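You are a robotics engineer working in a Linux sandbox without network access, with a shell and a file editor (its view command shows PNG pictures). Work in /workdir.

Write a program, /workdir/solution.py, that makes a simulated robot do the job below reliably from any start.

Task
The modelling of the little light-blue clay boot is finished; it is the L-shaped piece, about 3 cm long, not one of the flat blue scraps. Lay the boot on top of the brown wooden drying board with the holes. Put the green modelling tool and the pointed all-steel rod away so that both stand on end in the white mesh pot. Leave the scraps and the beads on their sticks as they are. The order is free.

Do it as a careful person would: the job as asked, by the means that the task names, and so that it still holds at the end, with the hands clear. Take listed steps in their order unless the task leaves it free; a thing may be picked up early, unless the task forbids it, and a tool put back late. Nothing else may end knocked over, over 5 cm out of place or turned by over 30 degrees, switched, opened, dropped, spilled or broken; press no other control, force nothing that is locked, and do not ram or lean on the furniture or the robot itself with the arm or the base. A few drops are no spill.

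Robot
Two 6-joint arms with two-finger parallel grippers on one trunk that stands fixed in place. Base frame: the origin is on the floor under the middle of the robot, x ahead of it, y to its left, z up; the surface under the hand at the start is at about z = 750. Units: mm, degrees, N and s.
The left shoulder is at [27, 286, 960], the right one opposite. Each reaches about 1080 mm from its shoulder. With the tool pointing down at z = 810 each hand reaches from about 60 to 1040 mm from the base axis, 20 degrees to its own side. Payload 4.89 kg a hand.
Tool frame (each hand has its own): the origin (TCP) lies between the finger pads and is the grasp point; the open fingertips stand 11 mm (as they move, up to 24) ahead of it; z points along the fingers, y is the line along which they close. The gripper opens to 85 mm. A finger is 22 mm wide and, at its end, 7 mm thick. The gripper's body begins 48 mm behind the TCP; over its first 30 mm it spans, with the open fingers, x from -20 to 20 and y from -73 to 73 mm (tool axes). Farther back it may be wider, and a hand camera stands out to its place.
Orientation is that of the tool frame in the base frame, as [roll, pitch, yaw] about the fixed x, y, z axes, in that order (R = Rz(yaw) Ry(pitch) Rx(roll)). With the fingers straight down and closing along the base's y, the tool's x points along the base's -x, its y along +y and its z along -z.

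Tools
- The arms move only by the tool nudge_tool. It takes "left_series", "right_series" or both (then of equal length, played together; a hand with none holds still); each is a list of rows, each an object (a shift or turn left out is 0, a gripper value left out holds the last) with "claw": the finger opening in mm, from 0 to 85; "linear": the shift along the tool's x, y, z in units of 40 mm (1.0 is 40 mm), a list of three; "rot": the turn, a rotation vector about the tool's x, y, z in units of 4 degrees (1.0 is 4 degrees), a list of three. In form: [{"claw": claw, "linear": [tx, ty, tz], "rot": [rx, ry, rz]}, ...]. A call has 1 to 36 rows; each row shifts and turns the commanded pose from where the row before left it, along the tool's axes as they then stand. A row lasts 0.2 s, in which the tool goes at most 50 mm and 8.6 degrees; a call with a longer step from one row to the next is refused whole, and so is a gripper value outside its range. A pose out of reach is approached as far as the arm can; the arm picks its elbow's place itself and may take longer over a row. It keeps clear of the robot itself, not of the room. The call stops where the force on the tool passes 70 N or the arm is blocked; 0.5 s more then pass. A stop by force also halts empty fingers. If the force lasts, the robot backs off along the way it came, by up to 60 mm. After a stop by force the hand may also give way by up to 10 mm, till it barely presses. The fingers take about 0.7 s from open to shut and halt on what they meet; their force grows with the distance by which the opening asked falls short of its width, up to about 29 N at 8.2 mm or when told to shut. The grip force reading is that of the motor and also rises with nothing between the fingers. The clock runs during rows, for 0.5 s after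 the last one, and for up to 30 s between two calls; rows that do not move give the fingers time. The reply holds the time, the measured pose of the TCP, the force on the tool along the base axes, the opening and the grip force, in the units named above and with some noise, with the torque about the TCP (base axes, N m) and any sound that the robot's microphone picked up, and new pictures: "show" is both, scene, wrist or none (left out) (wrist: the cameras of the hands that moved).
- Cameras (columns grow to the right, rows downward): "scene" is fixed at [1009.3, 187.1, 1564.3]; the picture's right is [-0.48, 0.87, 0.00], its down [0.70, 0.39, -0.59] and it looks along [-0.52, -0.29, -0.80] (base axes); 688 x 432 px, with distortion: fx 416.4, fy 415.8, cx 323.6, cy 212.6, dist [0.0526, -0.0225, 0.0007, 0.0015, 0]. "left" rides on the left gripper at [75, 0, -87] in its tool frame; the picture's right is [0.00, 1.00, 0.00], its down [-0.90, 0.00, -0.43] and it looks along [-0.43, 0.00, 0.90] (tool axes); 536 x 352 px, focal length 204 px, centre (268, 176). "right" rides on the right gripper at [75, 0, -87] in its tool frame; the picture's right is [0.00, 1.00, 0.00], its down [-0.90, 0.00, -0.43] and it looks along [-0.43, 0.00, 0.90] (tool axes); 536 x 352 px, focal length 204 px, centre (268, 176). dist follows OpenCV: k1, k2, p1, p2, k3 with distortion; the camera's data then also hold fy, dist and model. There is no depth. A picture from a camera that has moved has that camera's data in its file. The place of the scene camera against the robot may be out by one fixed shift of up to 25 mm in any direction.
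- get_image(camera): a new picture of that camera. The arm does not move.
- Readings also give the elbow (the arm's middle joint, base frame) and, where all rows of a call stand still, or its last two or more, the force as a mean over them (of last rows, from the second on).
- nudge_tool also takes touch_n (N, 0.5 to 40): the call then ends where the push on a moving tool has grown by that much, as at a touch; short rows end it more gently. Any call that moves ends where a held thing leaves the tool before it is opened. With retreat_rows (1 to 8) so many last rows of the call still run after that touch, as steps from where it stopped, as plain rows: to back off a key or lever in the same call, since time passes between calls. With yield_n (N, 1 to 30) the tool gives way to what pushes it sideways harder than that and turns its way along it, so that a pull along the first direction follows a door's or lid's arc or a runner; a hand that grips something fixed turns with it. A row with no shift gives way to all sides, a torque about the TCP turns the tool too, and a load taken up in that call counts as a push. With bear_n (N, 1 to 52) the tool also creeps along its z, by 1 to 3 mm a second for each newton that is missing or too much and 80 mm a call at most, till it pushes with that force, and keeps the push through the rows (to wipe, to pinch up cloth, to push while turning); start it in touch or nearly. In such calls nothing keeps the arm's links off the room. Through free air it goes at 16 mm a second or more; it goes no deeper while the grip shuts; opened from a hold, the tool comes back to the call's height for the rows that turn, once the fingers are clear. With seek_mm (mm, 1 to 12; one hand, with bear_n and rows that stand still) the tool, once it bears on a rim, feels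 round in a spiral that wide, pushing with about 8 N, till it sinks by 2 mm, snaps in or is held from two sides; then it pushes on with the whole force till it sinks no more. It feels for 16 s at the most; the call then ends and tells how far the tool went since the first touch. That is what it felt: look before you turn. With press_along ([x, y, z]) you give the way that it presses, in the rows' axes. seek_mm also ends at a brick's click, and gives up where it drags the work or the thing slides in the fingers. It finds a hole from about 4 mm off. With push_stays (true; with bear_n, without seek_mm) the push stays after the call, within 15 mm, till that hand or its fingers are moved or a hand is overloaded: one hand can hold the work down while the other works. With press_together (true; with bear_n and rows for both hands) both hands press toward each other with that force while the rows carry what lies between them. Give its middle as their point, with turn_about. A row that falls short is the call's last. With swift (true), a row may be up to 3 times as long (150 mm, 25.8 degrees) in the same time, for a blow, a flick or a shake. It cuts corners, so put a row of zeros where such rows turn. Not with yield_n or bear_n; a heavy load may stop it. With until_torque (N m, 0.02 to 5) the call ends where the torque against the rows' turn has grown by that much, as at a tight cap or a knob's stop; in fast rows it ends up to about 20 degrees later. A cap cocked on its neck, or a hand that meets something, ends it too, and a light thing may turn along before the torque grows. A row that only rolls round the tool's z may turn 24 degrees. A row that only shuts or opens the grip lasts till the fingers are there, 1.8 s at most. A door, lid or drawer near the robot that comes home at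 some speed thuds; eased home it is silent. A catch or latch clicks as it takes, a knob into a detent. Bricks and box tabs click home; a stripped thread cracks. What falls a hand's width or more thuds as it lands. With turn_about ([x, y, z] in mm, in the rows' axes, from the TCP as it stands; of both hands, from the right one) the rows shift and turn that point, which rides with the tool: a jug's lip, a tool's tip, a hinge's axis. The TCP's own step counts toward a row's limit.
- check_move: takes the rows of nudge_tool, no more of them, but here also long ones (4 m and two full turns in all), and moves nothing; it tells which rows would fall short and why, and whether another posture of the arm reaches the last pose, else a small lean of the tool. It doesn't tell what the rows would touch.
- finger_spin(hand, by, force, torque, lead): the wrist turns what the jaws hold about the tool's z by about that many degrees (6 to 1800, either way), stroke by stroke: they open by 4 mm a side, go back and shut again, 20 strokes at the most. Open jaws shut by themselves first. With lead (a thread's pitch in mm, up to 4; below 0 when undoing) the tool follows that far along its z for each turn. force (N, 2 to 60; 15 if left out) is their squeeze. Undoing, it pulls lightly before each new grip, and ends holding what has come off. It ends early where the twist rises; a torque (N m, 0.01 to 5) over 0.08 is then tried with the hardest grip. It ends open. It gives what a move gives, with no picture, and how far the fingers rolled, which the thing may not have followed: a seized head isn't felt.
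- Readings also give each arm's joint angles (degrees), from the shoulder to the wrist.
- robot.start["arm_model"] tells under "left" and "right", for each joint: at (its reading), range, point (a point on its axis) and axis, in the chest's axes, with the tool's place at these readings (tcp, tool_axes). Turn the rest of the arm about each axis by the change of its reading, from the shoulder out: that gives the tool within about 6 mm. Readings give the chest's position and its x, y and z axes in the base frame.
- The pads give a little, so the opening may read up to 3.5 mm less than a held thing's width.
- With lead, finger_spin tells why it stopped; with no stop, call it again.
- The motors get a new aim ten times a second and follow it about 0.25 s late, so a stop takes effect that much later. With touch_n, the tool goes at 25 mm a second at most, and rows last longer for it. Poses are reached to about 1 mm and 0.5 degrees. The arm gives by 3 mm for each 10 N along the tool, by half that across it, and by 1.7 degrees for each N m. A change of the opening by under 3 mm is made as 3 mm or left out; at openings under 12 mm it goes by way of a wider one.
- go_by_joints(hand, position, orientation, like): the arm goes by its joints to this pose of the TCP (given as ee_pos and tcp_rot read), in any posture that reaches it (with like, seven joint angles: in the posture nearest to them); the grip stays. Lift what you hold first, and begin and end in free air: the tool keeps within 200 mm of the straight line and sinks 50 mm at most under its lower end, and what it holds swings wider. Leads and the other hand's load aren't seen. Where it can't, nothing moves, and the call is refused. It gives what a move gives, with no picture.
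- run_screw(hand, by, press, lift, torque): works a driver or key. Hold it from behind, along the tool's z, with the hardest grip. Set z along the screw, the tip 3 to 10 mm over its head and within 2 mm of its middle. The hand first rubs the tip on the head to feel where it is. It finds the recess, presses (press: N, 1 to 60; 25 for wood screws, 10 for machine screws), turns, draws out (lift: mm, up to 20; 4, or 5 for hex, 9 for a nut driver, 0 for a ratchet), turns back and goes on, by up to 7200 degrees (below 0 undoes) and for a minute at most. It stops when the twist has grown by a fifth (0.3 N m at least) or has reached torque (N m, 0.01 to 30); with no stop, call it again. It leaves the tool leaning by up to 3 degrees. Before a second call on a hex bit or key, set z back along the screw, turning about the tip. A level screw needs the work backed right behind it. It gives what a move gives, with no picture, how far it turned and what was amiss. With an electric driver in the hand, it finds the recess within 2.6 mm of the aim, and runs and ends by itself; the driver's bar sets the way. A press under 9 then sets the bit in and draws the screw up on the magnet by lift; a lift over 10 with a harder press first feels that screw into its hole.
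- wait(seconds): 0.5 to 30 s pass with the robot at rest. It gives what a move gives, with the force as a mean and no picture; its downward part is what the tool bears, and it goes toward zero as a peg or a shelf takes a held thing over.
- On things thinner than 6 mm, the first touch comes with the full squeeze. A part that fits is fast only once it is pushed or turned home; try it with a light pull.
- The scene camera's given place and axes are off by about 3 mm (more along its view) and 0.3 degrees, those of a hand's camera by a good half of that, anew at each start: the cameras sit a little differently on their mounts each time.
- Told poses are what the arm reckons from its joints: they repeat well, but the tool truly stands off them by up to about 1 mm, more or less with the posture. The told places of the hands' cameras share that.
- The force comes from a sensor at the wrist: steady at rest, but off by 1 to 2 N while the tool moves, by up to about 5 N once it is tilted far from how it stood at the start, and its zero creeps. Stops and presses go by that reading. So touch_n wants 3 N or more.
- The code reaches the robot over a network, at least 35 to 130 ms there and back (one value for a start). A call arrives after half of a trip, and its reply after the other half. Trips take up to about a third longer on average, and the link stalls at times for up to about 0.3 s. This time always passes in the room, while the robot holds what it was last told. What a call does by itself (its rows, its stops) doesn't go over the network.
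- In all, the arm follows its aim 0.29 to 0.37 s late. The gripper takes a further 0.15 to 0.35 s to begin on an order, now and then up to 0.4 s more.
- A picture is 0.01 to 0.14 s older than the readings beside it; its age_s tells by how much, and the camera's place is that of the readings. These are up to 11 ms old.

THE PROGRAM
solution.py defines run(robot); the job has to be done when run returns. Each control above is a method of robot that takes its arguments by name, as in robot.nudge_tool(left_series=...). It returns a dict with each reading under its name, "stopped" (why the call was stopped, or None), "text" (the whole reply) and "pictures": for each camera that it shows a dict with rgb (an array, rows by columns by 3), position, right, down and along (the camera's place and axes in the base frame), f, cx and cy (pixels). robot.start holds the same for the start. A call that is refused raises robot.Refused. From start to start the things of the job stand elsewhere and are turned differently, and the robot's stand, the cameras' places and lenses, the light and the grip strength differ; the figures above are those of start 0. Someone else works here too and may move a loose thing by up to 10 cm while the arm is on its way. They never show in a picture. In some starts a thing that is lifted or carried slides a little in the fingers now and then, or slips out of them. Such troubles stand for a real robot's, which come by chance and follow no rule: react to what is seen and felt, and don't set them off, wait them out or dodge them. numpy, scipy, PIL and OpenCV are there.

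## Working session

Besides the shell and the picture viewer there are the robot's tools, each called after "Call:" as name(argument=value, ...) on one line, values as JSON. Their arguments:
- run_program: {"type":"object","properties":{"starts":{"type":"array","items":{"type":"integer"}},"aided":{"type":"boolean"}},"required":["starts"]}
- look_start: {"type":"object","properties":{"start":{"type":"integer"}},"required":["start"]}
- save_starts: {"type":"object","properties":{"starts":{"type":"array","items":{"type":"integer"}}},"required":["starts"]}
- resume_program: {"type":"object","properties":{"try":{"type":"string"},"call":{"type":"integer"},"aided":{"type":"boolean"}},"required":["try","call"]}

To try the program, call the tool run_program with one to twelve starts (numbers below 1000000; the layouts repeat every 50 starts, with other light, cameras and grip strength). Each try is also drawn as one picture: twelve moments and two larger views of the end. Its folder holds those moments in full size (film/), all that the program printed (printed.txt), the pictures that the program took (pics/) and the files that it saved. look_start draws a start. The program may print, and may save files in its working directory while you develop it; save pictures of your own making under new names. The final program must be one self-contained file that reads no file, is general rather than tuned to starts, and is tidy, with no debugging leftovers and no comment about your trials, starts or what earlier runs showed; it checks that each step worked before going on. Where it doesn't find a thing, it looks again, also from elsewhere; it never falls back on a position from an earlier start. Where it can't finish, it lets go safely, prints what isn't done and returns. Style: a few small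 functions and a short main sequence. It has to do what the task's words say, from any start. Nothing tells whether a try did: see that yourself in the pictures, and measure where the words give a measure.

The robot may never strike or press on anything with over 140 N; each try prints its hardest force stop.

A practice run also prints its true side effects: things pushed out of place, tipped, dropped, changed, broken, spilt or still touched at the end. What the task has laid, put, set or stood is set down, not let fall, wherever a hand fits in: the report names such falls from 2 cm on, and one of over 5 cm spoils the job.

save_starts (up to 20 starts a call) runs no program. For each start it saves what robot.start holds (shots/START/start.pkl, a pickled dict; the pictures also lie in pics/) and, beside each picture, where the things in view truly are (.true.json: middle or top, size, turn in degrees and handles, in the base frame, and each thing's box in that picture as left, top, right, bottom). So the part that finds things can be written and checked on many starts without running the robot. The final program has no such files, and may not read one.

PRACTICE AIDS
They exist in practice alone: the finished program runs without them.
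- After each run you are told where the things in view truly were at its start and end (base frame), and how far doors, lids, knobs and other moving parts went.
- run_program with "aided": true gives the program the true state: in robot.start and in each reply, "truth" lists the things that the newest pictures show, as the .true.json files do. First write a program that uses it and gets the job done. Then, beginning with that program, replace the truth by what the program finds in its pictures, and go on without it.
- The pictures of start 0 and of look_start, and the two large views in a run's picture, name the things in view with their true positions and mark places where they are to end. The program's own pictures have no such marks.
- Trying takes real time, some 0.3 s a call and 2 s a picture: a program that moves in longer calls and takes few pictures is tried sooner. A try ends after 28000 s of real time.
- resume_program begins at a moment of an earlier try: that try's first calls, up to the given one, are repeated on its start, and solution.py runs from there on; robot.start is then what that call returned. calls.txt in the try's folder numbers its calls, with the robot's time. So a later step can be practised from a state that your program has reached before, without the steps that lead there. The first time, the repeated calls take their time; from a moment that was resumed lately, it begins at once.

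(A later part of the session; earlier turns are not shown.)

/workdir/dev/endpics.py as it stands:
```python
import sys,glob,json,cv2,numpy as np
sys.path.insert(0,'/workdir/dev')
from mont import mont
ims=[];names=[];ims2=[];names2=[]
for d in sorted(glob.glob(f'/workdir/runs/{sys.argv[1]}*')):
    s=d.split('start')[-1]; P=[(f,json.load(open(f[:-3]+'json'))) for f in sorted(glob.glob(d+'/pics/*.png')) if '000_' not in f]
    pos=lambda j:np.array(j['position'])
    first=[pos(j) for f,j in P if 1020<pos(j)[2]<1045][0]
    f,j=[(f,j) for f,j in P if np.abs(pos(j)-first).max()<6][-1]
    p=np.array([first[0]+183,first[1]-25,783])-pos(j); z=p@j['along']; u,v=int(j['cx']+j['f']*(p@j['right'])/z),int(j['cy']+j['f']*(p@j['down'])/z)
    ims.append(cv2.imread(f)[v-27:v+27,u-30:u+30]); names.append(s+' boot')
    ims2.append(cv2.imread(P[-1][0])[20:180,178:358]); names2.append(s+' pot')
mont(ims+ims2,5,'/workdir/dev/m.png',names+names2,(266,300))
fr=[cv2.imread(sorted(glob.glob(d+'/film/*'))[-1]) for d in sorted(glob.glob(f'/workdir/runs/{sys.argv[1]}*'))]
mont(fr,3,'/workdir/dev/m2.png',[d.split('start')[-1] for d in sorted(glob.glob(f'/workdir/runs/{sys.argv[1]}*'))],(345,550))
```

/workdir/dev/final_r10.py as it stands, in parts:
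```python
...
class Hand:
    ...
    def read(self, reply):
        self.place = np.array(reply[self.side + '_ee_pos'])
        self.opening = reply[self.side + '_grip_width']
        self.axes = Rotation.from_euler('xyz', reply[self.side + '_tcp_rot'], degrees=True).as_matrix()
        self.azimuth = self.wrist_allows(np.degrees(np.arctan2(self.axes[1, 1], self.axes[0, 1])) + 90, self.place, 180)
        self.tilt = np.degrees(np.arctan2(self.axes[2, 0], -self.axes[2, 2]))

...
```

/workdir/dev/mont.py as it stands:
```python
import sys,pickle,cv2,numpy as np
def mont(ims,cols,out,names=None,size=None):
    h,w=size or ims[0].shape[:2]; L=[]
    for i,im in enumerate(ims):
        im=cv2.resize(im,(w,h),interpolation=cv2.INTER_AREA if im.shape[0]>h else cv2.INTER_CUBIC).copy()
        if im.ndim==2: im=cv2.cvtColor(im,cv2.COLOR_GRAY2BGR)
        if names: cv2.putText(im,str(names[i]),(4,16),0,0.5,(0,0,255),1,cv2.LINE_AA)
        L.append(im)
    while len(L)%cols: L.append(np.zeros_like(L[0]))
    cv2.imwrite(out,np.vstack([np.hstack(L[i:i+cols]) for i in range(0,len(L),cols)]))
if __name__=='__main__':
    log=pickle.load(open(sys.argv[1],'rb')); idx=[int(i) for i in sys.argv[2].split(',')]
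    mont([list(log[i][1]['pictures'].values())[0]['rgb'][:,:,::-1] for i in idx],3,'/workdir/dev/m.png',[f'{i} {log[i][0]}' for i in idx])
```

Call:
run_program(starts=[583,1704,2917,3522,41038,52641,63209,74126,85349,906430])

```text
start 583: the program ran to its end; ended at 159 s after 90 calls; force stops 0; side effects: none; picture: runs/040_start583/film.png
truly, at the start (base frame, mm): creased clay boot middle [653.0, -28.0, 758.0]; wooden drying board middle [768.0, 106.0, 765.0], turned -108.0 degrees; green modelling tool middle [583.0, -78.0, 756.0], turned 37.0 degrees; steel detail rod middle [644.0, -120.0, 756.0], turned 36.0 degrees; tablet next key middle [657.0, -318.0, 852.0], slid to -0.0 (shut 0.0, open 1.0); tablet back key middle [645.0, -306.0, 827.0], slid to -0.0 (shut 0.0, open 1.0); white tablet middle [708.0, -244.0, 818.0], turned -136.0 degrees; tablet holder middle [711.0, -247.0, 817.0], turned to 0.1 degrees (shut 0.0, open -45.0); tablet power key middle [627.0, -287.0, 787.0], slid to -0.0 (shut 0.0, open 1.0); tablet case stand middle [724.0, -261.0, 794.0], turned to 0.0 degrees (shut 0.0, open -40.0); blue clay tub lid middle [745.0, 285.0, 792.0], turned -98.0 degrees; large display base middle [600.0, -460.0, 802.0], turned -90.0 degrees; white clay tub lid middle [750.0, 390.0, 792.0], turned -90.0 degrees; bead bowl middle [540.0, -340.0, 767.0], turned -90.0 degrees; beige clay bead middle [786.0, 138.0, 837.0], turned -108.0 degrees; turntable plate middle [600.0, -460.0, 791.0], turned to -0.0 degrees (shut 0.0, open 360.0)
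truly, at the end (base frame, mm): creased clay boot middle [726.0, 62.0, 783.0]; wooden drying board middle [768.0, 106.0, 765.0], turned -108.0 degrees; green modelling tool middle [444.0, 41.0, 819.0], turned 21.0 degrees; pot top [445.0, 46.0, 754.0], turned -93.0 degrees; steel detail rod middle [436.0, 42.0, 815.0], turned 63.0 degrees; large display base middle [600.0, -460.0, 802.0], turned -90.0 degrees; turntable plate middle [600.0, -460.0, 791.0], turned to -0.0 degrees (shut 0.0, open 360.0); clear rolling paddle middle [565.0, 495.0, 767.0], turned -94.0 degrees; bead bowl middle [540.0, -340.0, 767.0], turned -90.0 degrees; pink paint pan middle [550.0, -585.0, 756.0], turned -90.0 degrees; clear clay roller middle [595.0, 413.0, 762.0], turned -89.0 degrees; striped work cloth middle [365.0, 682.0, 752.0], its own corners [[250.0, 778.0, 751.0], [264.0, 575.0, 751.0], [473.0, 592.0, 751.0], [456.0, 794.0, 753.0]], 94% lying open; blue paint pan middle [550.0, -650.0, 756.0], turned -90.0 degrees; pink clay ball middle [630.0, 345.0, 768.0]; white work tile middle [595.0, 310.0, 753.0], turned -88.0 degrees; varnish jar lid middle [632.0, -724.0, 800.0], turned -90.0 degrees
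truly, parts that move: tablet next key slides from 0 (shut) to 1 (open) mm: -0 at the start, -0 to -0 on the way, -0 at the end; tablet back key slides from 0 (shut) to 1 (open) mm: -0 at the start, -0 to -0 on the way, -0 at the end; tablet holder turns from 0 (shut) to -45 (open) degrees: 0.1 at the start, 0.1 to 0.1 on the way, 0.1 at the end; tablet power key slides from 0 (shut) to 1 (open) mm: -0 at the start, -0 to -0 on the way, -0 at the end; tablet case stand turns from 0 (shut) to -40 (open) degrees: 0 at the start, 0 to 0 on the way, 0 at the end; turntable plate turns from 0 (shut) to 360 (open) degrees: -0 at the start, -0 to -0 on the way, -0 at the end

start 1704: the program ran to its end; ended at 164 s after 95 calls; force stops 0; side effects: none; picture: runs/040_start1704/film.png
truly, at the start (base frame, mm): creased clay boot middle [653.0, -28.0, 758.0]; wooden drying board middle [768.0, 106.0, 765.0], turned -108.0 degrees; green modelling tool middle [583.0, -78.0, 756.0], turned 37.0 degrees; pot top [303.0, -483.0, 754.0], turned -49.0 degrees; steel detail rod middle [644.0, -120.0, 756.0], turned 36.0 degrees; pink clay bead middle [770.0, 92.0, 837.0], turned -108.0 degrees; beige clay bead middle [786.0, 138.0, 837.0], turned -108.0 degrees; tablet next key middle [657.0, -318.0, 852.0], slid to -0.0 (shut 0.0, open 1.0); pink bead stick middle [771.0, 92.0, 796.0], turned -108.0 degrees; tablet back key middle [645.0, -306.0, 827.0], slid to -0.0 (shut 0.0, open 1.0); pointed clay offcut middle [585.0, 21.0, 755.0]; beige bead stick middle [787.0, 139.0, 796.0], turned -108.0 degrees; oval clay offcut middle [698.0, 14.0, 755.0]; grey craft mat middle [665.0, -49.0, 751.0], turned -90.0 degrees; tablet power key middle [627.0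, -287.0, 787.0], slid to -0.0 (shut 0.0, open 1.0); bead bowl middle [540.0, -340.0, 767.0], turned -90.0 degrees
truly, at the end (base frame, mm): creased clay boot middle [720.0, 60.0, 783.0]; wooden drying board middle [768.0, 106.0, 765.0], turned -108.0 degrees; green modelling tool middle [291.0, -485.0, 816.0], turned -30.0 degrees; pot top [302.0, -482.0, 754.0], turned -48.0 degrees; steel detail rod middle [295.0, -473.0, 815.0], turned -3.0 degrees; brush pot middle [302.0, -482.0, 799.0], turned -48.0 degrees; large display base middle [600.0, -460.0, 802.0], turned -90.0 degrees; turntable plate middle [600.0, -460.0, 791.0], turned to -0.0 degrees (shut 0.0, open 360.0); pink paint pan middle [550.0, -585.0, 756.0], turned -90.0 degrees; bead bowl middle [540.0, -340.0, 767.0], turned -90.0 degrees; clear clay roller middle [595.0, 413.0, 762.0], turned -89.0 degrees; modelling turntable middle [600.0, -460.0, 766.0], turned -90.0 degrees; blue paint pan middle [550.0, -650.0, 756.0], turned -90.0 degrees; blue clay ball middle [565.0, 285.0, 769.0]; pink clay ball middle [630.0, 345.0, 768.0]; white work tile middle [595.0, 310.0, 753.0], turned -88.0 degrees
truly, parts that move: tablet next key slides from 0 (shut) to 1 (open) mm: -0 at the start, -0 to -0 on the way, -0 at the end; tablet back key slides from 0 (shut) to 1 (open) mm: -0 at the start, -0 to -0 on the way, -0 at the end; tablet power key slides from 0 (shut) to 1 (open) mm: -0 at the start, -0 to -0 on the way, -0 at the end; tablet holder turns from 0 (shut) to -45 (open) degrees: 0.1 at the start, 0.1 to 0.1 on the way, 0.1 at the end; lamp head turns from 0 (shut) to 30 (open) degrees: 15 at the start, 15 to 15 on the way, 15 at the end; turntable plate turns from 0 (shut) to 360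 (open) degrees: -0 at the start, -0 to -0 on the way, -0 at the end; tablet case stand turns from 0 (shut) to -40 (open) degrees: 0 at the start, 0 to 0 on the way, 0 at the end

start 2917: the program ran to its end; ended at 167 s after 92 calls; force stops 0; side effects: none; picture: runs/040_start2917/film.png
truly, at the start (base frame, mm): creased clay boot middle [653.0, -78.0, 758.0]; wooden drying board middle [768.0, 56.0, 765.0], turned -108.0 degrees; green modelling tool middle [583.0, -128.0, 756.0], turned 37.0 degrees; pot top [410.0, -213.0, 754.0], turned -112.0 degrees; steel detail rod middle [644.0, -170.0, 756.0], turned 36.0 degrees; tablet next key middle [657.0, -368.0, 852.0], slid to -0.0 (shut 0.0, open 1.0); tablet back key middle [645.0, -356.0, 827.0], slid to -0.0 (shut 0.0, open 1.0); large display base middle [600.0, -510.0, 802.0], turned -90.0 degrees; turntable plate middle [600.0, -510.0, 791.0], turned to -0.0 degrees (shut 0.0, open 360.0); tablet power key middle [627.0, -337.0, 787.0], slid to -0.0 (shut 0.0, open 1.0); modelling turntable middle [600.0, -510.0, 766.0], turned -90.0 degrees; bead bowl middle [540.0, -390.0, 767.0], turned -90.0 degrees; white tablet middle [708.0, -294.0, 818.0], turned -136.0 degrees; tablet holder middle [711.0, -297.0, 817.0], turned to 0.1 degrees (shut 0.0, open -45.0); rinse glass middle [765.0, -475.0, 792.0], turned -90.0 degrees; tablet case stand middle [724.0, -311.0, 794.0], turned to 0.0 degrees (shut 0.0, open -40.0)
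truly, at the end (base frame, mm): creased clay boot middle [723.0, 11.0, 783.0]; wooden drying board middle [768.0, 56.0, 765.0], turned -108.0 degrees; green modelling tool middle [404.0, -212.0, 818.0], turned -55.0 degrees; pot top [409.0, -211.0, 754.0], turned -112.0 degrees; steel detail rod middle [402.0, -204.0, 814.0], turned -13.0 degrees; large display base middle [600.0, -510.0, 802.0], turned -90.0 degrees; turntable plate middle [600.0, -510.0, 791.0], turned to -0.0 degrees (shut 0.0, open 360.0); bead bowl middle [540.0, -390.0, 767.0], turned -90.0 degrees; clear rolling paddle middle [565.0, 445.0, 767.0], turned -94.0 degrees; tablet next key middle [657.0, -368.0, 852.0], slid to -0.0 (shut 0.0, open 1.0); tablet back key middle [645.0, -356.0, 827.0], slid to -0.0 (shut 0.0, open 1.0); modelling turntable middle [600.0, -510.0, 766.0], turned -90.0 degrees; pink paint pan middle [550.0, -635.0, 756.0], turned -90.0 degrees; clear clay roller middle [595.0, 363.0, 762.0], turned -89.0 degrees; brush pot middle [409.0, -211.0, 799.0], turned -112.0 degrees; blue paint pan middle [550.0, -700.0, 756.0], turned -90.0 degrees
truly, parts that move: tablet next key slides from 0 (shut) to 1 (open) mm: -0 at the start, -0 to -0 on the way, -0 at the end; tablet back key slides from 0 (shut) to 1 (open) mm: -0 at the start, -0 to -0 on the way, -0 at the end; turntable plate turns from 0 (shut) to 360 (open) degrees: -0 at the start, -0 to -0 on the way, -0 at the end; tablet power key slides from 0 (shut) to 1 (open) mm: -0 at the start, -0 to -0 on the way, -0 at the end; tablet holder turns from 0 (shut) to -45 (open) degrees: 0.1 at the start, 0.1 to 0.1 on the way, 0.1 at the end; tablet case stand turns from 0 (shut) to -40 (open) degrees: 0 at the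 start, 0 to 0 on the way, 0 at the end; lamp head turns from 0 (shut) to 30 (open) degrees: 15 at the start, 15 to 15 on the way, 15 at the end

start 3522: the program ran to its end; ended at 167 s after 95 calls; force stops 0; side effects: none; picture: runs/040_start3522/film.png
truly, at the start (base frame, mm): creased clay boot middle [703.0, -78.0, 758.0]; wooden drying board middle [818.0, 56.0, 765.0], turned -108.0 degrees; green modelling tool middle [633.0, -128.0, 756.0], turned 37.0 degrees; steel detail rod middle [694.0, -170.0, 756.0], turned 36.0 degrees; tablet next key middle [707.0, -368.0, 852.0], slid to -0.0 (shut 0.0, open 1.0); tablet back key middle [695.0, -356.0, 827.0], slid to -0.0 (shut 0.0, open 1.0); tablet power key middle [677.0, -337.0, 787.0], slid to -0.0 (shut 0.0, open 1.0); lamp head middle [802.0, -190.0, 1115.0], turned to 15.0 degrees (shut 0.0, open 30.0); large display base middle [650.0, -510.0, 802.0], turned -90.0 degrees; white tablet middle [758.0, -294.0, 818.0], turned -136.0 degrees; tablet holder middle [761.0, -297.0, 817.0], turned to 0.1 degrees (shut 0.0, open -45.0); bead bowl middle [590.0, -390.0, 767.0], turned -90.0 degrees; turntable plate middle [650.0, -510.0, 791.0], turned to -0.0 degrees (shut 0.0, open 360.0); blue clay ball middle [615.0, 235.0, 769.0]; pointed clay offcut middle [635.0, -29.0, 755.0]; tablet case stand middle [774.0, -311.0, 794.0], turned to 0.0 degrees (shut 0.0, open -40.0)
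truly, at the end (base frame, mm): creased clay boot middle [768.0, 12.0, 783.0]; wooden drying board middle [818.0, 56.0, 765.0], turned -108.0 degrees; green modelling tool middle [379.0, -494.0, 813.0], turned -20.0 degrees; pot top [392.0, -493.0, 754.0], turned 50.0 degrees; steel detail rod middle [388.0, -484.0, 815.0], turned -21.0 degrees; brush pot middle [392.0, -493.0, 799.0], turned 50.0 degrees; striped work cloth middle [415.0, 632.0, 752.0], its own corners [[300.0, 728.0, 751.0], [314.0, 525.0, 751.0], [523.0, 542.0, 751.0], [506.0, 744.0, 753.0]], 94% lying open; offcut tub lid middle [610.0, 555.0, 792.0], turned -82.0 degrees; large display base middle [650.0, -510.0, 802.0], turned -90.0 degrees; bead bowl middle [590.0, -390.0, 767.0], turned -90.0 degrees; offcut tub middle [610.0, 555.0, 772.0], turned -82.0 degrees; turntable plate middle [650.0, -510.0, 791.0], turned to -0.0 degrees (shut 0.0, open 360.0); clear rolling paddle middle [615.0, 445.0, 767.0], turned -94.0 degrees; modelling turntable middle [650.0, -510.0, 766.0], turned -90.0 degrees; pink paint pan middle [600.0, -635.0, 756.0], turned -90.0 degrees; clear clay roller middle [645.0, 363.0, 762.0], turned -89.0 degrees
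truly, parts that move: tablet next key slides from 0 (shut) to 1 (open) mm: -0 at the start, -0 to -0 on the way, -0 at the end; tablet back key slides from 0 (shut) to 1 (open) mm: -0 at the start, -0 to -0 on the way, -0 at the end; tablet power key slides from 0 (shut) to 1 (open) mm: -0 at the start, -0 to -0 on the way, -0 at the end; lamp head turns from 0 (shut) to 30 (open) degrees: 15 at the start, 15 to 15 on the way, 15 at the end; tablet holder turns from 0 (shut) to -45 (open) degrees: 0.1 at the start, 0.1 to 0.1 on the way, 0.1 at the end; turntable plate turns from 0 (shut) to 360 (open) degrees: -0 at the start, -0 to -0 on the way, -0 at the end; tablet case stand turns from 0 (shut) to -40 (open) degrees: 0 at the start, 0 to 0 on the way, 0 at the end

start 41038: the program ran to its end; ended at 162 s after 91 calls; force stops 0; side effects: none; picture: runs/040_start41038/film.png
truly, at the start (base frame, mm): creased clay boot middle [603.0, -28.0, 758.0]; wooden drying board middle [718.0, 106.0, 765.0], turned -108.0 degrees; green modelling tool middle [533.0, -78.0, 756.0], turned 37.0 degrees; pot top [248.0, -2.0, 754.0], turned 4.0 degrees; steel detail rod middle [594.0, -120.0, 756.0], turned 36.0 degrees; tablet next key middle [607.0, -318.0, 852.0], slid to -0.0 (shut 0.0, open 1.0); beige clay bead middle [736.0, 138.0, 837.0], turned -108.0 degrees; tablet back key middle [595.0, -306.0, 827.0], slid to -0.0 (shut 0.0, open 1.0); pink clay bead middle [720.0, 92.0, 837.0], turned -108.0 degrees; blue clay tub lid middle [695.0, 285.0, 792.0], turned -98.0 degrees; white tablet middle [658.0, -244.0, 818.0], turned -136.0 degrees; tablet holder middle [661.0, -247.0, 817.0], turned to 0.1 degrees (shut 0.0, open -45.0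); lamp head middle [702.0, -140.0, 1115.0], turned to 15.0 degrees (shut 0.0, open 30.0); pink bead stick middle [721.0, 92.0, 796.0], turned -108.0 degrees; large display base middle [550.0, -460.0, 802.0], turned -90.0 degrees; blue clay tub middle [695.0, 285.0, 772.0], turned -98.0 degrees
truly, at the end (base frame, mm): creased clay boot middle [670.0, 62.0, 783.0]; wooden drying board middle [718.0, 106.0, 765.0], turned -108.0 degrees; green modelling tool middle [240.0, -3.0, 818.0], turned -9.0 degrees; steel detail rod middle [233.0, 0.0, 815.0], turned 39.0 degrees; large display base middle [550.0, -460.0, 802.0], turned -90.0 degrees; turntable plate middle [550.0, -460.0, 791.0], turned to -0.0 degrees (shut 0.0, open 360.0); offcut tub lid middle [510.0, 605.0, 792.0], turned -82.0 degrees; clear rolling paddle middle [515.0, 495.0, 767.0], turned -94.0 degrees; pink paint pan middle [500.0, -585.0, 756.0], turned -90.0 degrees; offcut tub middle [510.0, 605.0, 772.0], turned -82.0 degrees; clear clay roller middle [545.0, 413.0, 762.0], turned -89.0 degrees; bead bowl middle [490.0, -340.0, 767.0], turned -90.0 degrees; blue paint pan middle [500.0, -650.0, 756.0], turned -90.0 degrees; blue clay ball middle [515.0, 285.0, 769.0]; pink clay ball middle [580.0, 345.0, 768.0]; striped work cloth middle [315.0, 682.0, 752.0], its own corners [[200.0, 778.0, 751.0], [214.0, 575.0, 751.0], [423.0, 592.0, 751.0], [406.0, 794.0, 753.0]], 94% lying open
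truly, parts that move: tablet next key slides from 0 (shut) to 1 (open) mm: -0 at the start, -0 to -0 on the way, -0 at the end; tablet back key slides from 0 (shut) to 1 (open) mm: -0 at the start, -0 to -0 on the way, -0 at the end; tablet holder turns from 0 (shut) to -45 (open) degrees: 0.1 at the start, 0.1 to 0.1 on the way, 0.1 at the end; lamp head turns from 0 (shut) to 30 (open) degrees: 15 at the start, 15 to 15 on the way, 15 at the end; tablet case stand turns from 0 (shut) to -40 (open) degrees: 0 at the start, 0 to 0 on the way, 0 at the end; turntable plate turns from 0 (shut) to 360 (open) degrees: -0 at the start, -0 to -0 on the way, -0 at the end; kitchen scale tare button slides from 0 (shut) to 2 (open) mm: -0 at the start, -0 to -0 on the way, -0 at the end; tablet power key slides from 0 (shut) to 1 (open) mm: -0 at the start, -0 to -0 on the way, -0 at the end

start 52641: the program ran to its end; ended at 168 s after 93 calls; force stops 0; side effects: none; picture: runs/040_start52641/film.png
truly, at the start (base frame, mm): creased clay boot middle [653.0, 22.0, 758.0]; wooden drying board middle [768.0, 156.0, 765.0], turned -108.0 degrees; green modelling tool middle [583.0, -28.0, 756.0], turned 37.0 degrees; steel detail rod middle [644.0, -70.0, 756.0], turned 36.0 degrees; tablet next key middle [657.0, -268.0, 852.0], slid to -0.0 (shut 0.0, open 1.0); tablet back key middle [645.0, -256.0, 827.0], slid to -0.0 (shut 0.0, open 1.0); lid middle [850.0, -470.0, 960.0], turned -90.0 degrees; large display base middle [600.0, -410.0, 802.0], turned -90.0 degrees; lamp head middle [752.0, -90.0, 1115.0], turned to 15.0 degrees (shut 0.0, open 30.0); turntable plate middle [600.0, -410.0, 791.0], turned to -0.0 degrees (shut 0.0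, open 360.0); white tablet middle [708.0, -194.0, 818.0], turned -136.0 degrees; tablet holder middle [711.0, -197.0, 817.0], turned to 0.1 degrees (shut 0.0, open -45.0); tablet power key middle [627.0, -237.0, 787.0], slid to -0.0 (shut 0.0, open 1.0); tablet case stand middle [724.0, -211.0, 794.0], turned to 0.0 degrees (shut 0.0, open -40.0); rinse glass middle [765.0, -375.0, 792.0], turned -90.0 degrees; pink clay bead middle [770.0, 142.0, 837.0], turned -108.0 degrees
truly, at the end (base frame, mm): creased clay boot middle [723.0, 109.0, 783.0]; wooden drying board middle [768.0, 156.0, 765.0], turned -108.0 degrees; green modelling tool middle [348.0, -100.0, 816.0], turned -13.0 degrees; pot top [363.0, -91.0, 754.0], turned 38.0 degrees; steel detail rod middle [356.0, -86.0, 815.0], turned -3.0 degrees; large display base middle [600.0, -410.0, 802.0], turned -90.0 degrees; pink paint pan middle [550.0, -535.0, 756.0], turned -90.0 degrees; turntable plate middle [600.0, -410.0, 791.0], turned to -0.0 degrees (shut 0.0, open 360.0); clear rolling paddle middle [565.0, 545.0, 767.0], turned -94.0 degrees; clear clay roller middle [595.0, 463.0, 762.0], turned -89.0 degrees; blue paint pan middle [550.0, -600.0, 756.0], turned -90.0 degrees; blue clay ball middle [565.0, 335.0, 769.0]; modelling turntable middle [600.0, -410.0, 766.0], turned -90.0 degrees; bead bowl middle [540.0, -290.0, 767.0], turned -90.0 degrees; pink clay ball middle [630.0, 395.0, 768.0]; white work tile middle [595.0, 360.0, 753.0], turned -88.0 degrees
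truly, parts that move: tablet next key slides from 0 (shut) to 1 (open) mm: -0 at the start, -0 to -0 on the way, -0 at the end; tablet back key slides from 0 (shut) to 1 (open) mm: -0 at the start, -0 to -0 on the way, -0 at the end; lamp head turns from 0 (shut) to 30 (open) degrees: 15 at the start, 15 to 15 on the way, 15 at the end; turntable plate turns from 0 (shut) to 360 (open) degrees: -0 at the start, -0 to -0 on the way, -0 at the end; tablet holder turns from 0 (shut) to -45 (open) degrees: 0.1 at the start, 0.1 to 0.1 on the way, 0.1 at the end; tablet power key slides from 0 (shut) to 1 (open) mm: -0 at the start, -0 to -0 on the way, -0 at the end; tablet case stand turns from 0 (shut) to -40 (open) degrees: 0 at the start, 0 to 0 on the way, 0 at the end

start 63209: the program ran to its end; ended at 200 s after 110 calls; force stops 0; side effects: none; picture: runs/040_start63209/film.png
truly, at the start (base frame, mm): creased clay boot middle [653.0, 22.0, 758.0]; wooden drying board middle [768.0, 156.0, 765.0], turned -108.0 degrees; green modelling tool middle [583.0, -28.0, 756.0], turned 37.0 degrees; pot top [301.0, -219.0, 754.0], turned 107.0 degrees; steel detail rod middle [644.0, -70.0, 756.0], turned 36.0 degrees; lamp head middle [752.0, -90.0, 1115.0], turned to 15.0 degrees (shut 0.0, open 30.0); tablet next key middle [657.0, -268.0, 852.0], slid to -0.0 (shut 0.0, open 1.0); tablet back key middle [645.0, -256.0, 827.0], slid to -0.0 (shut 0.0, open 1.0); pink clay bead middle [770.0, 142.0, 837.0], turned -108.0 degrees; beige clay bead middle [786.0, 188.0, 837.0], turned -108.0 degrees; white tablet middle [708.0, -194.0, 818.0], turned -136.0 degrees; tablet holder middle [711.0, -197.0, 817.0], turned to 0.1 degrees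 (shut 0.0, open -45.0); blue clay ball middle [565.0, 335.0, 769.0]; black clay ball middle [638.0, 325.0, 765.0]; pink bead stick middle [771.0, 142.0, 796.0], turned -108.0 degrees; beige bead stick middle [787.0, 189.0, 796.0], turned -108.0 degrees
truly, at the end (base frame, mm): creased clay boot middle [724.0, 109.0, 783.0]; wooden drying board middle [768.0, 156.0, 765.0], turned -108.0 degrees; green modelling tool middle [287.0, -220.0, 814.0], turned -27.0 degrees; pot top [301.0, -219.0, 754.0], turned 107.0 degrees; steel detail rod middle [296.0, -207.0, 816.0], turned -17.0 degrees; large display base middle [600.0, -410.0, 802.0], turned -90.0 degrees; pink paint pan middle [550.0, -535.0, 756.0], turned -90.0 degrees; turntable plate middle [600.0, -410.0, 791.0], turned to -0.0 degrees (shut 0.0, open 360.0); clear rolling paddle middle [565.0, 545.0, 767.0], turned -94.0 degrees; clear clay roller middle [595.0, 463.0, 762.0], turned -89.0 degrees; offcut tub lid middle [560.0, 655.0, 792.0], turned -82.0 degrees; blue paint pan middle [550.0, -600.0, 756.0], turned -90.0 degrees; blue clay ball middle [565.0, 335.0, 769.0]; modelling turntable middle [600.0, -410.0, 766.0], turned -90.0 degrees; offcut tub middle [560.0, 655.0, 772.0], turned -82.0 degrees; bead bowl middle [540.0, -290.0, 767.0], turned -90.0 degrees
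truly, parts that move: lamp head turns from 0 (shut) to 30 (open) degrees: 15 at the start, 15 to 15 on the way, 15 at the end; tablet next key slides from 0 (shut) to 1 (open) mm: -0 at the start, -0 to -0 on the way, -0 at the end; tablet back key slides from 0 (shut) to 1 (open) mm: -0 at the start, -0 to -0 on the way, -0 at the end; tablet holder turns from 0 (shut) to -45 (open) degrees: 0.1 at the start, 0.1 to 0.1 on the way, 0.1 at the end; tablet case stand turns from 0 (shut) to -40 (open) degrees: 0 at the start, 0 to 0 on the way, 0 at the end; lamp arm turns from 0 (shut) to 60 (open) degrees: -0 at the start, -0 to -0 on the way, -0 at the end; turntable plate turns from 0 (shut) to 360 (open) degrees: -0 at the start, -0 to -0 on the way, -0 at the end; tablet power key slides from 0 (shut) to 1 (open) mm: -0 at the start, -0 to -0 on the way, -0 at the end
Trouble with standing the steel rod in the pot: it slipped out of the fingers.

start 74126: the program ran to its end; ended at 160 s after 92 calls; force stops 0; side effects: none; picture: runs/040_start74126/film.png
truly, at the start (base frame, mm): creased clay boot middle [603.0, -28.0, 758.0]; wooden drying board middle [718.0, 106.0, 765.0], turned -108.0 degrees; green modelling tool middle [533.0, -78.0, 756.0], turned 37.0 degrees; pot top [403.0, 137.0, 754.0], turned -171.0 degrees; steel detail rod middle [594.0, -120.0, 756.0], turned 36.0 degrees; lamp head middle [702.0, -140.0, 1115.0], turned to 15.0 degrees (shut 0.0, open 30.0); tablet next key middle [607.0, -318.0, 852.0], slid to -0.0 (shut 0.0, open 1.0); white clay tub lid middle [700.0, 390.0, 792.0], turned -90.0 degrees; blue clay tub lid middle [695.0, 285.0, 792.0], turned -98.0 degrees; black clay tub lid middle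 [795.0, 335.0, 792.0], turned -90.0 degrees; tablet back key middle [595.0, -306.0, 827.0], slid to -0.0 (shut 0.0, open 1.0); white tablet middle [658.0, -244.0, 818.0], turned -136.0 degrees; tablet holder middle [661.0, -247.0, 817.0], turned to 0.1 degrees (shut 0.0, open -45.0); lamp arm middle [857.0, -140.0, 1125.0], turned to -0.0 degrees (shut 0.0, open 60.0); black clay tub middle [795.0, 335.0, 772.0], turned -90.0 degrees; black thread reel middle [956.0, 439.0, 922.0], turned -90.0 degrees
truly, at the end (base frame, mm): creased clay boot middle [672.0, 60.0, 783.0]; wooden drying board middle [718.0, 106.0, 765.0], turned -108.0 degrees; green modelling tool middle [394.0, 138.0, 818.0], turned 8.0 degrees; pot top [400.0, 136.0, 754.0], turned -171.0 degrees; steel detail rod middle [391.0, 132.0, 815.0], turned 64.0 degrees; large display base middle [550.0, -460.0, 802.0], turned -90.0 degrees; turntable plate middle [550.0, -460.0, 791.0], turned to -0.0 degrees (shut 0.0, open 360.0); offcut tub lid middle [510.0, 605.0, 792.0], turned -82.0 degrees; clear rolling paddle middle [515.0, 495.0, 767.0], turned -94.0 degrees; pink paint pan middle [500.0, -585.0, 756.0], turned -90.0 degrees; clear clay roller middle [545.0, 413.0, 762.0], turned -89.0 degrees; tablet next key middle [607.0, -318.0, 852.0], slid to -0.0 (shut 0.0, open 1.0); modelling turntable middle [550.0, -460.0, 766.0], turned -90.0 degrees; bead bowl middle [490.0, -340.0, 767.0], turned -90.0 degrees; tablet back key middle [595.0, -306.0, 827.0], slid to -0.0 (shut 0.0, open 1.0); blue paint pan middle [500.0, -650.0, 756.0], turned -90.0 degrees
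truly, parts that move: lamp head turns from 0 (shut) to 30 (open) degrees: 15 at the start, 15 to 15 on the way, 15 at the end; tablet next key slides from 0 (shut) to 1 (open) mm: -0 at the start, -0 to -0 on the way, -0 at the end; tablet back key slides from 0 (shut) to 1 (open) mm: -0 at the start, -0 to -0 on the way, -0 at the end; tablet holder turns from 0 (shut) to -45 (open) degrees: 0.1 at the start, 0.1 to 0.1 on the way, 0.1 at the end; lamp arm turns from 0 (shut) to 60 (open) degrees: -0 at the start, -0 to -0 on the way, -0 at the end; tablet case stand turns from 0 (shut) to -40 (open) degrees: 0 at the start, 0 to 0 on the way, 0 at the end; tablet power key slides from 0 (shut) to 1 (open) mm: -0 at the start, -0 to -0 on the way, -0 at the end; turntable plate turns from 0 (shut) to 360 (open) degrees: -0 at the start, -0 to -0 on the way, -0 at the end

start 85349: the program ran to its end; ended at 191 s after 112 calls; force stops 0; side effects: none; picture: runs/040_start85349/film.png
truly, at the start (base frame, mm): creased clay boot middle [653.0, -78.0, 758.0]; wooden drying board middle [768.0, 56.0, 765.0], turned -108.0 degrees; green modelling tool middle [583.0, -128.0, 756.0], turned 37.0 degrees; steel detail rod middle [644.0, -170.0, 756.0], turned 36.0 degrees; tablet next key middle [657.0, -368.0, 852.0], slid to -0.0 (shut 0.0, open 1.0); tablet back key middle [645.0, -356.0, 827.0], slid to -0.0 (shut 0.0, open 1.0); blue clay ball middle [565.0, 235.0, 769.0]; pink clay bead middle [770.0, 42.0, 837.0], turned -108.0 degrees; black clay ball middle [638.0, 225.0, 765.0]; beige clay bead middle [786.0, 88.0, 837.0], turned -108.0 degrees; pointed clay offcut middle [585.0, -29.0, 755.0]; bead bowl middle [540.0, -390.0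, 767.0], turned -90.0 degrees; tablet power key middle [627.0, -337.0, 787.0], slid to -0.0 (shut 0.0, open 1.0); white work tile middle [595.0, 260.0, 753.0], turned -88.0 degrees; pink bead stick middle [771.0, 42.0, 796.0], turned -108.0 degrees; beige bead stick middle [787.0, 89.0, 796.0], turned -108.0 degrees
truly, at the end (base frame, mm): creased clay boot middle [722.0, 9.0, 783.0]; wooden drying board middle [768.0, 56.0, 765.0], turned -108.0 degrees; green modelling tool middle [302.0, -267.0, 817.0], turned -50.0 degrees; pot top [303.0, -273.0, 754.0], turned 84.0 degrees; steel detail rod middle [295.0, -268.0, 815.0], turned 2.0 degrees; offcut tub lid middle [560.0, 555.0, 792.0], turned -82.0 degrees; large display base middle [600.0, -510.0, 802.0], turned -90.0 degrees; turntable plate middle [600.0, -510.0, 791.0], turned to -0.0 degrees (shut 0.0, open 360.0); bead bowl middle [540.0, -390.0, 767.0], turned -90.0 degrees; offcut tub middle [560.0, 555.0, 772.0], turned -82.0 degrees; striped work cloth middle [364.0, 632.0, 752.0], its own corners [[250.0, 728.0, 751.0], [264.0, 525.0, 751.0], [473.0, 542.0, 751.0], [456.0, 744.0, 753.0]], 94% lying open; clear rolling paddle middle [565.0, 445.0, 767.0], turned -94.0 degrees; tablet next key middle [657.0, -368.0, 852.0], slid to -0.0 (shut 0.0, open 1.0); brush pot middle [303.0, -273.0, 799.0], turned 84.0 degrees; tablet back key middle [645.0, -356.0, 827.0], slid to -0.0 (shut 0.0, open 1.0); modelling turntable middle [600.0, -510.0, 766.0], turned -90.0 degrees
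truly, parts that move: tablet next key slides from 0 (shut) to 1 (open) mm: -0 at the start, -0 to -0 on the way, -0 at the end; tablet back key slides from 0 (shut) to 1 (open) mm: -0 at the start, -0 to -0 on the way, -0 at the end; tablet power key slides from 0 (shut) to 1 (open) mm: -0 at the start, -0 to -0 on the way, -0 at the end; turntable plate turns from 0 (shut) to 360 (open) degrees: -0 at the start, -0 to -0 on the way, -0 at the end; tablet holder turns from 0 (shut) to -45 (open) degrees: 0.1 at the start, 0.1 to 0.1 on the way, 0.1 at the end; lamp head turns from 0 (shut) to 30 (open) degrees: 15 at the start, 15 to 15 on the way, 15 at the end; tablet case stand turns from 0 (shut) to -40 (open) degrees: 0 at the start, 0 to 0 on the way, 0 at the end; kitchen scale tare button slides from 0 (shut) to 2 (open) mm: -0 at the start, -0 to -0 on the way, -0 at the end
Trouble with standing the steel rod in the pot: it slipped out of the fingers.
Trouble with standing the green tool in the pot: it slipped out of the fingers.

start 906430: the program ran to its end; ended at 170 s after 99 calls; force stops 0; side effects: none; picture: runs/040_start906430/film.png
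truly, at the start (base frame, mm): creased clay boot middle [653.0, -28.0, 758.0]; wooden drying board middle [768.0, 106.0, 765.0], turned -108.0 degrees; green modelling tool middle [583.0, -78.0, 756.0], turned 37.0 degrees; pot top [327.0, -349.0, 754.0], turned -135.0 degrees; steel detail rod middle [644.0, -120.0, 756.0], turned 36.0 degrees; tablet next key middle [657.0, -318.0, 852.0], slid to -0.0 (shut 0.0, open 1.0); tablet back key middle [645.0, -306.0, 827.0], slid to -0.0 (shut 0.0, open 1.0); large display base middle [600.0, -460.0, 802.0], turned -90.0 degrees; lid middle [850.0, -520.0, 960.0], turned -90.0 degrees; turntable plate middle [600.0, -460.0, 791.0], turned to -0.0 degrees (shut 0.0, open 360.0); tablet power key middle [627.0, -287.0, 787.0], slid to -0.0 (shut 0.0, open 1.0); white tablet middle [708.0, -244.0, 818.0], turned -136.0 degrees; tablet holder middle [711.0, -247.0, 817.0], turned to 0.1 degrees (shut 0.0, open -45.0); rinse glass middle [765.0, -425.0, 792.0], turned -90.0 degrees; modelling turntable middle [600.0, -460.0, 766.0], turned -90.0 degrees; tablet case stand middle [724.0, -261.0, 794.0], turned to 0.0 degrees (shut 0.0, open -40.0)
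truly, at the end (base frame, mm): creased clay boot middle [725.0, 64.0, 783.0]; wooden drying board middle [768.0, 106.0, 765.0], turned -108.0 degrees; green modelling tool middle [319.0, -351.0, 818.0], turned -42.0 degrees; pot top [326.0, -348.0, 754.0], turned -135.0 degrees; steel detail rod middle [318.0, -341.0, 815.0], turned -4.0 degrees; brush pot middle [326.0, -348.0, 799.0], turned -135.0 degrees; large display base middle [600.0, -460.0, 802.0], turned -90.0 degrees; turntable plate middle [600.0, -460.0, 791.0], turned to -0.0 degrees (shut 0.0, open 360.0); pink paint pan middle [550.0, -585.0, 756.0], turned -90.0 degrees; bead bowl middle [540.0, -340.0, 767.0], turned -90.0 degrees; clear clay roller middle [595.0, 413.0, 762.0], turned -89.0 degrees; modelling turntable middle [600.0, -460.0, 766.0], turned -90.0 degrees; blue paint pan middle [550.0, -650.0, 756.0], turned -90.0 degrees; blue clay ball middle [565.0, 285.0, 769.0]; pink clay ball middle [630.0, 345.0, 768.0]; white work tile middle [595.0, 310.0, 753.0], turned -88.0 degrees
truly, parts that move: tablet next key slides from 0 (shut) to 1 (open) mm: -0 at the start, -0 to -0 on the way, -0 at the end; tablet back key slides from 0 (shut) to 1 (open) mm: -0 at the start, -0 to -0 on the way, -0 at the end; turntable plate turns from 0 (shut) to 360 (open) degrees: -0 at the start, -0 to -0 on the way, -0 at the end; tablet power key slides from 0 (shut) to 1 (open) mm: -0 at the start, -0 to -0 on the way, -0 at the end; tablet holder turns from 0 (shut) to -45 (open) degrees: 0.1 at the start, 0.1 to 0.1 on the way, 0.1 at the end; tablet case stand turns from 0 (shut) to -40 (open) degrees: 0 at the start, 0 to 0 on the way, 0 at the end; lamp head turns from 0 (shut) to 30 (open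) degrees: 15 at the start, 15 to 15 on the way, 15 at the end
```

```bash
cd /workdir; python dev/endpics.py 040
```

```text
(no output)
```

View /workdir/dev/m.png

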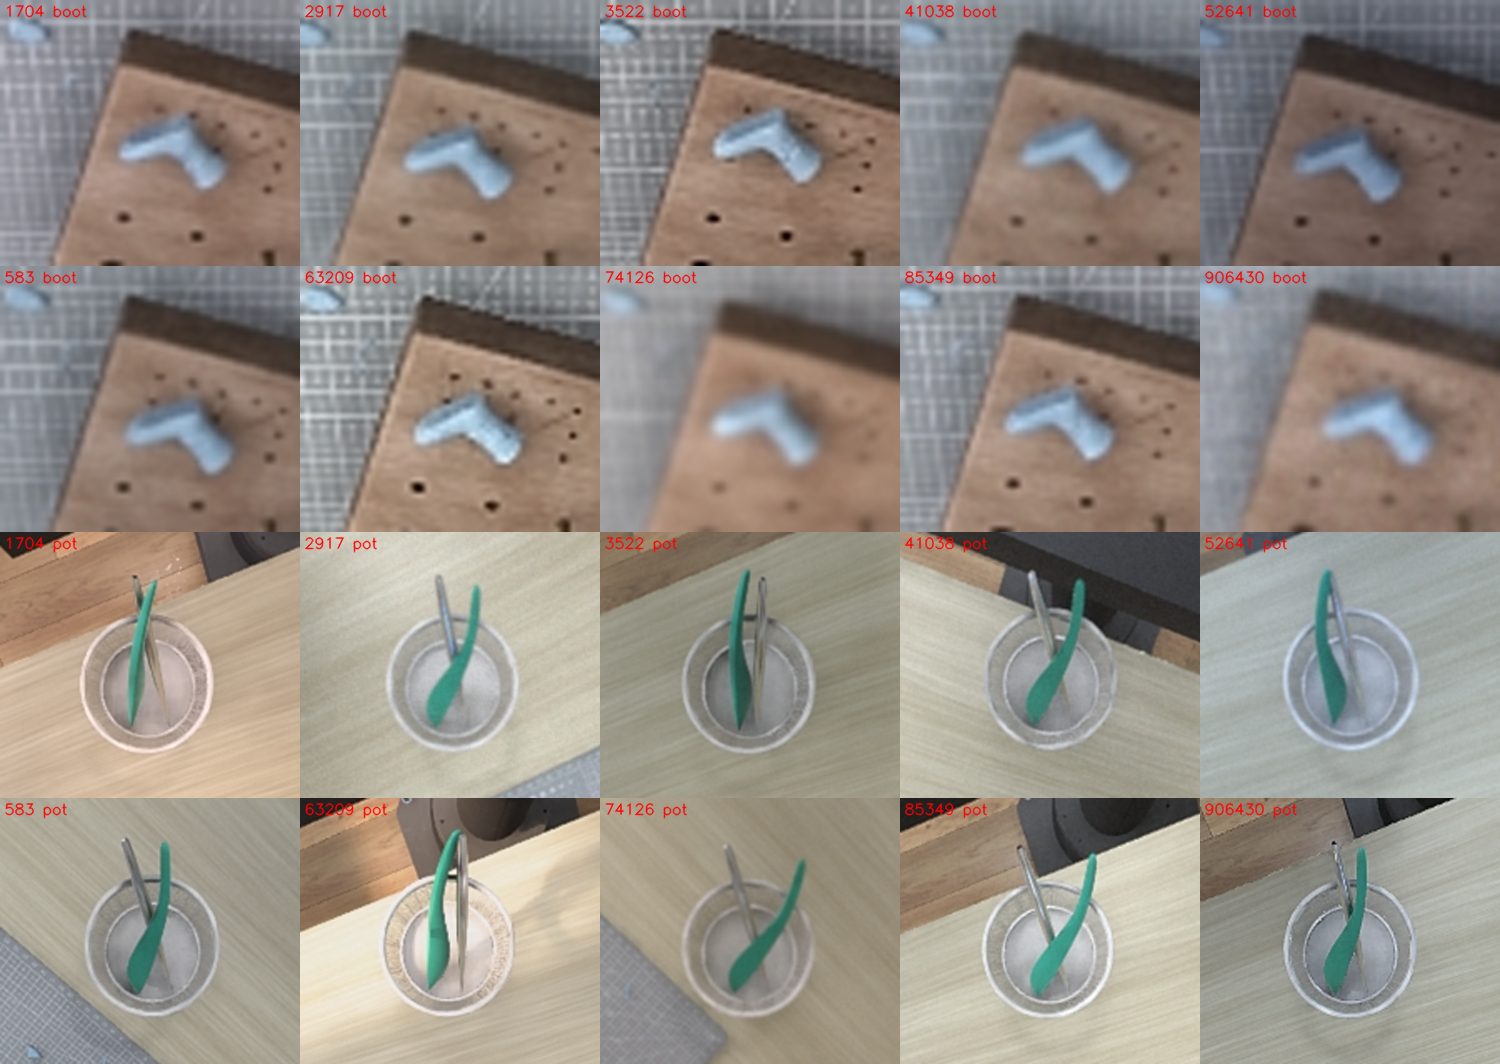

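```bash
cd /workdir && md5sum solution.py dev/final_r10.py && wc -l solution.py && python -c "import ast;ast.parse(open('solution.py').read());print('ok')" && grep -n "open(\|pickle\|truth\|imwrite\|\.save" solution.py | head
```

```text
b410a3bae86f99e7a4438a56b0fa34fc  solution.py
b410a3bae86f99e7a4438a56b0fa34fc  dev/final_r10.py
686 solution.py
ok
```

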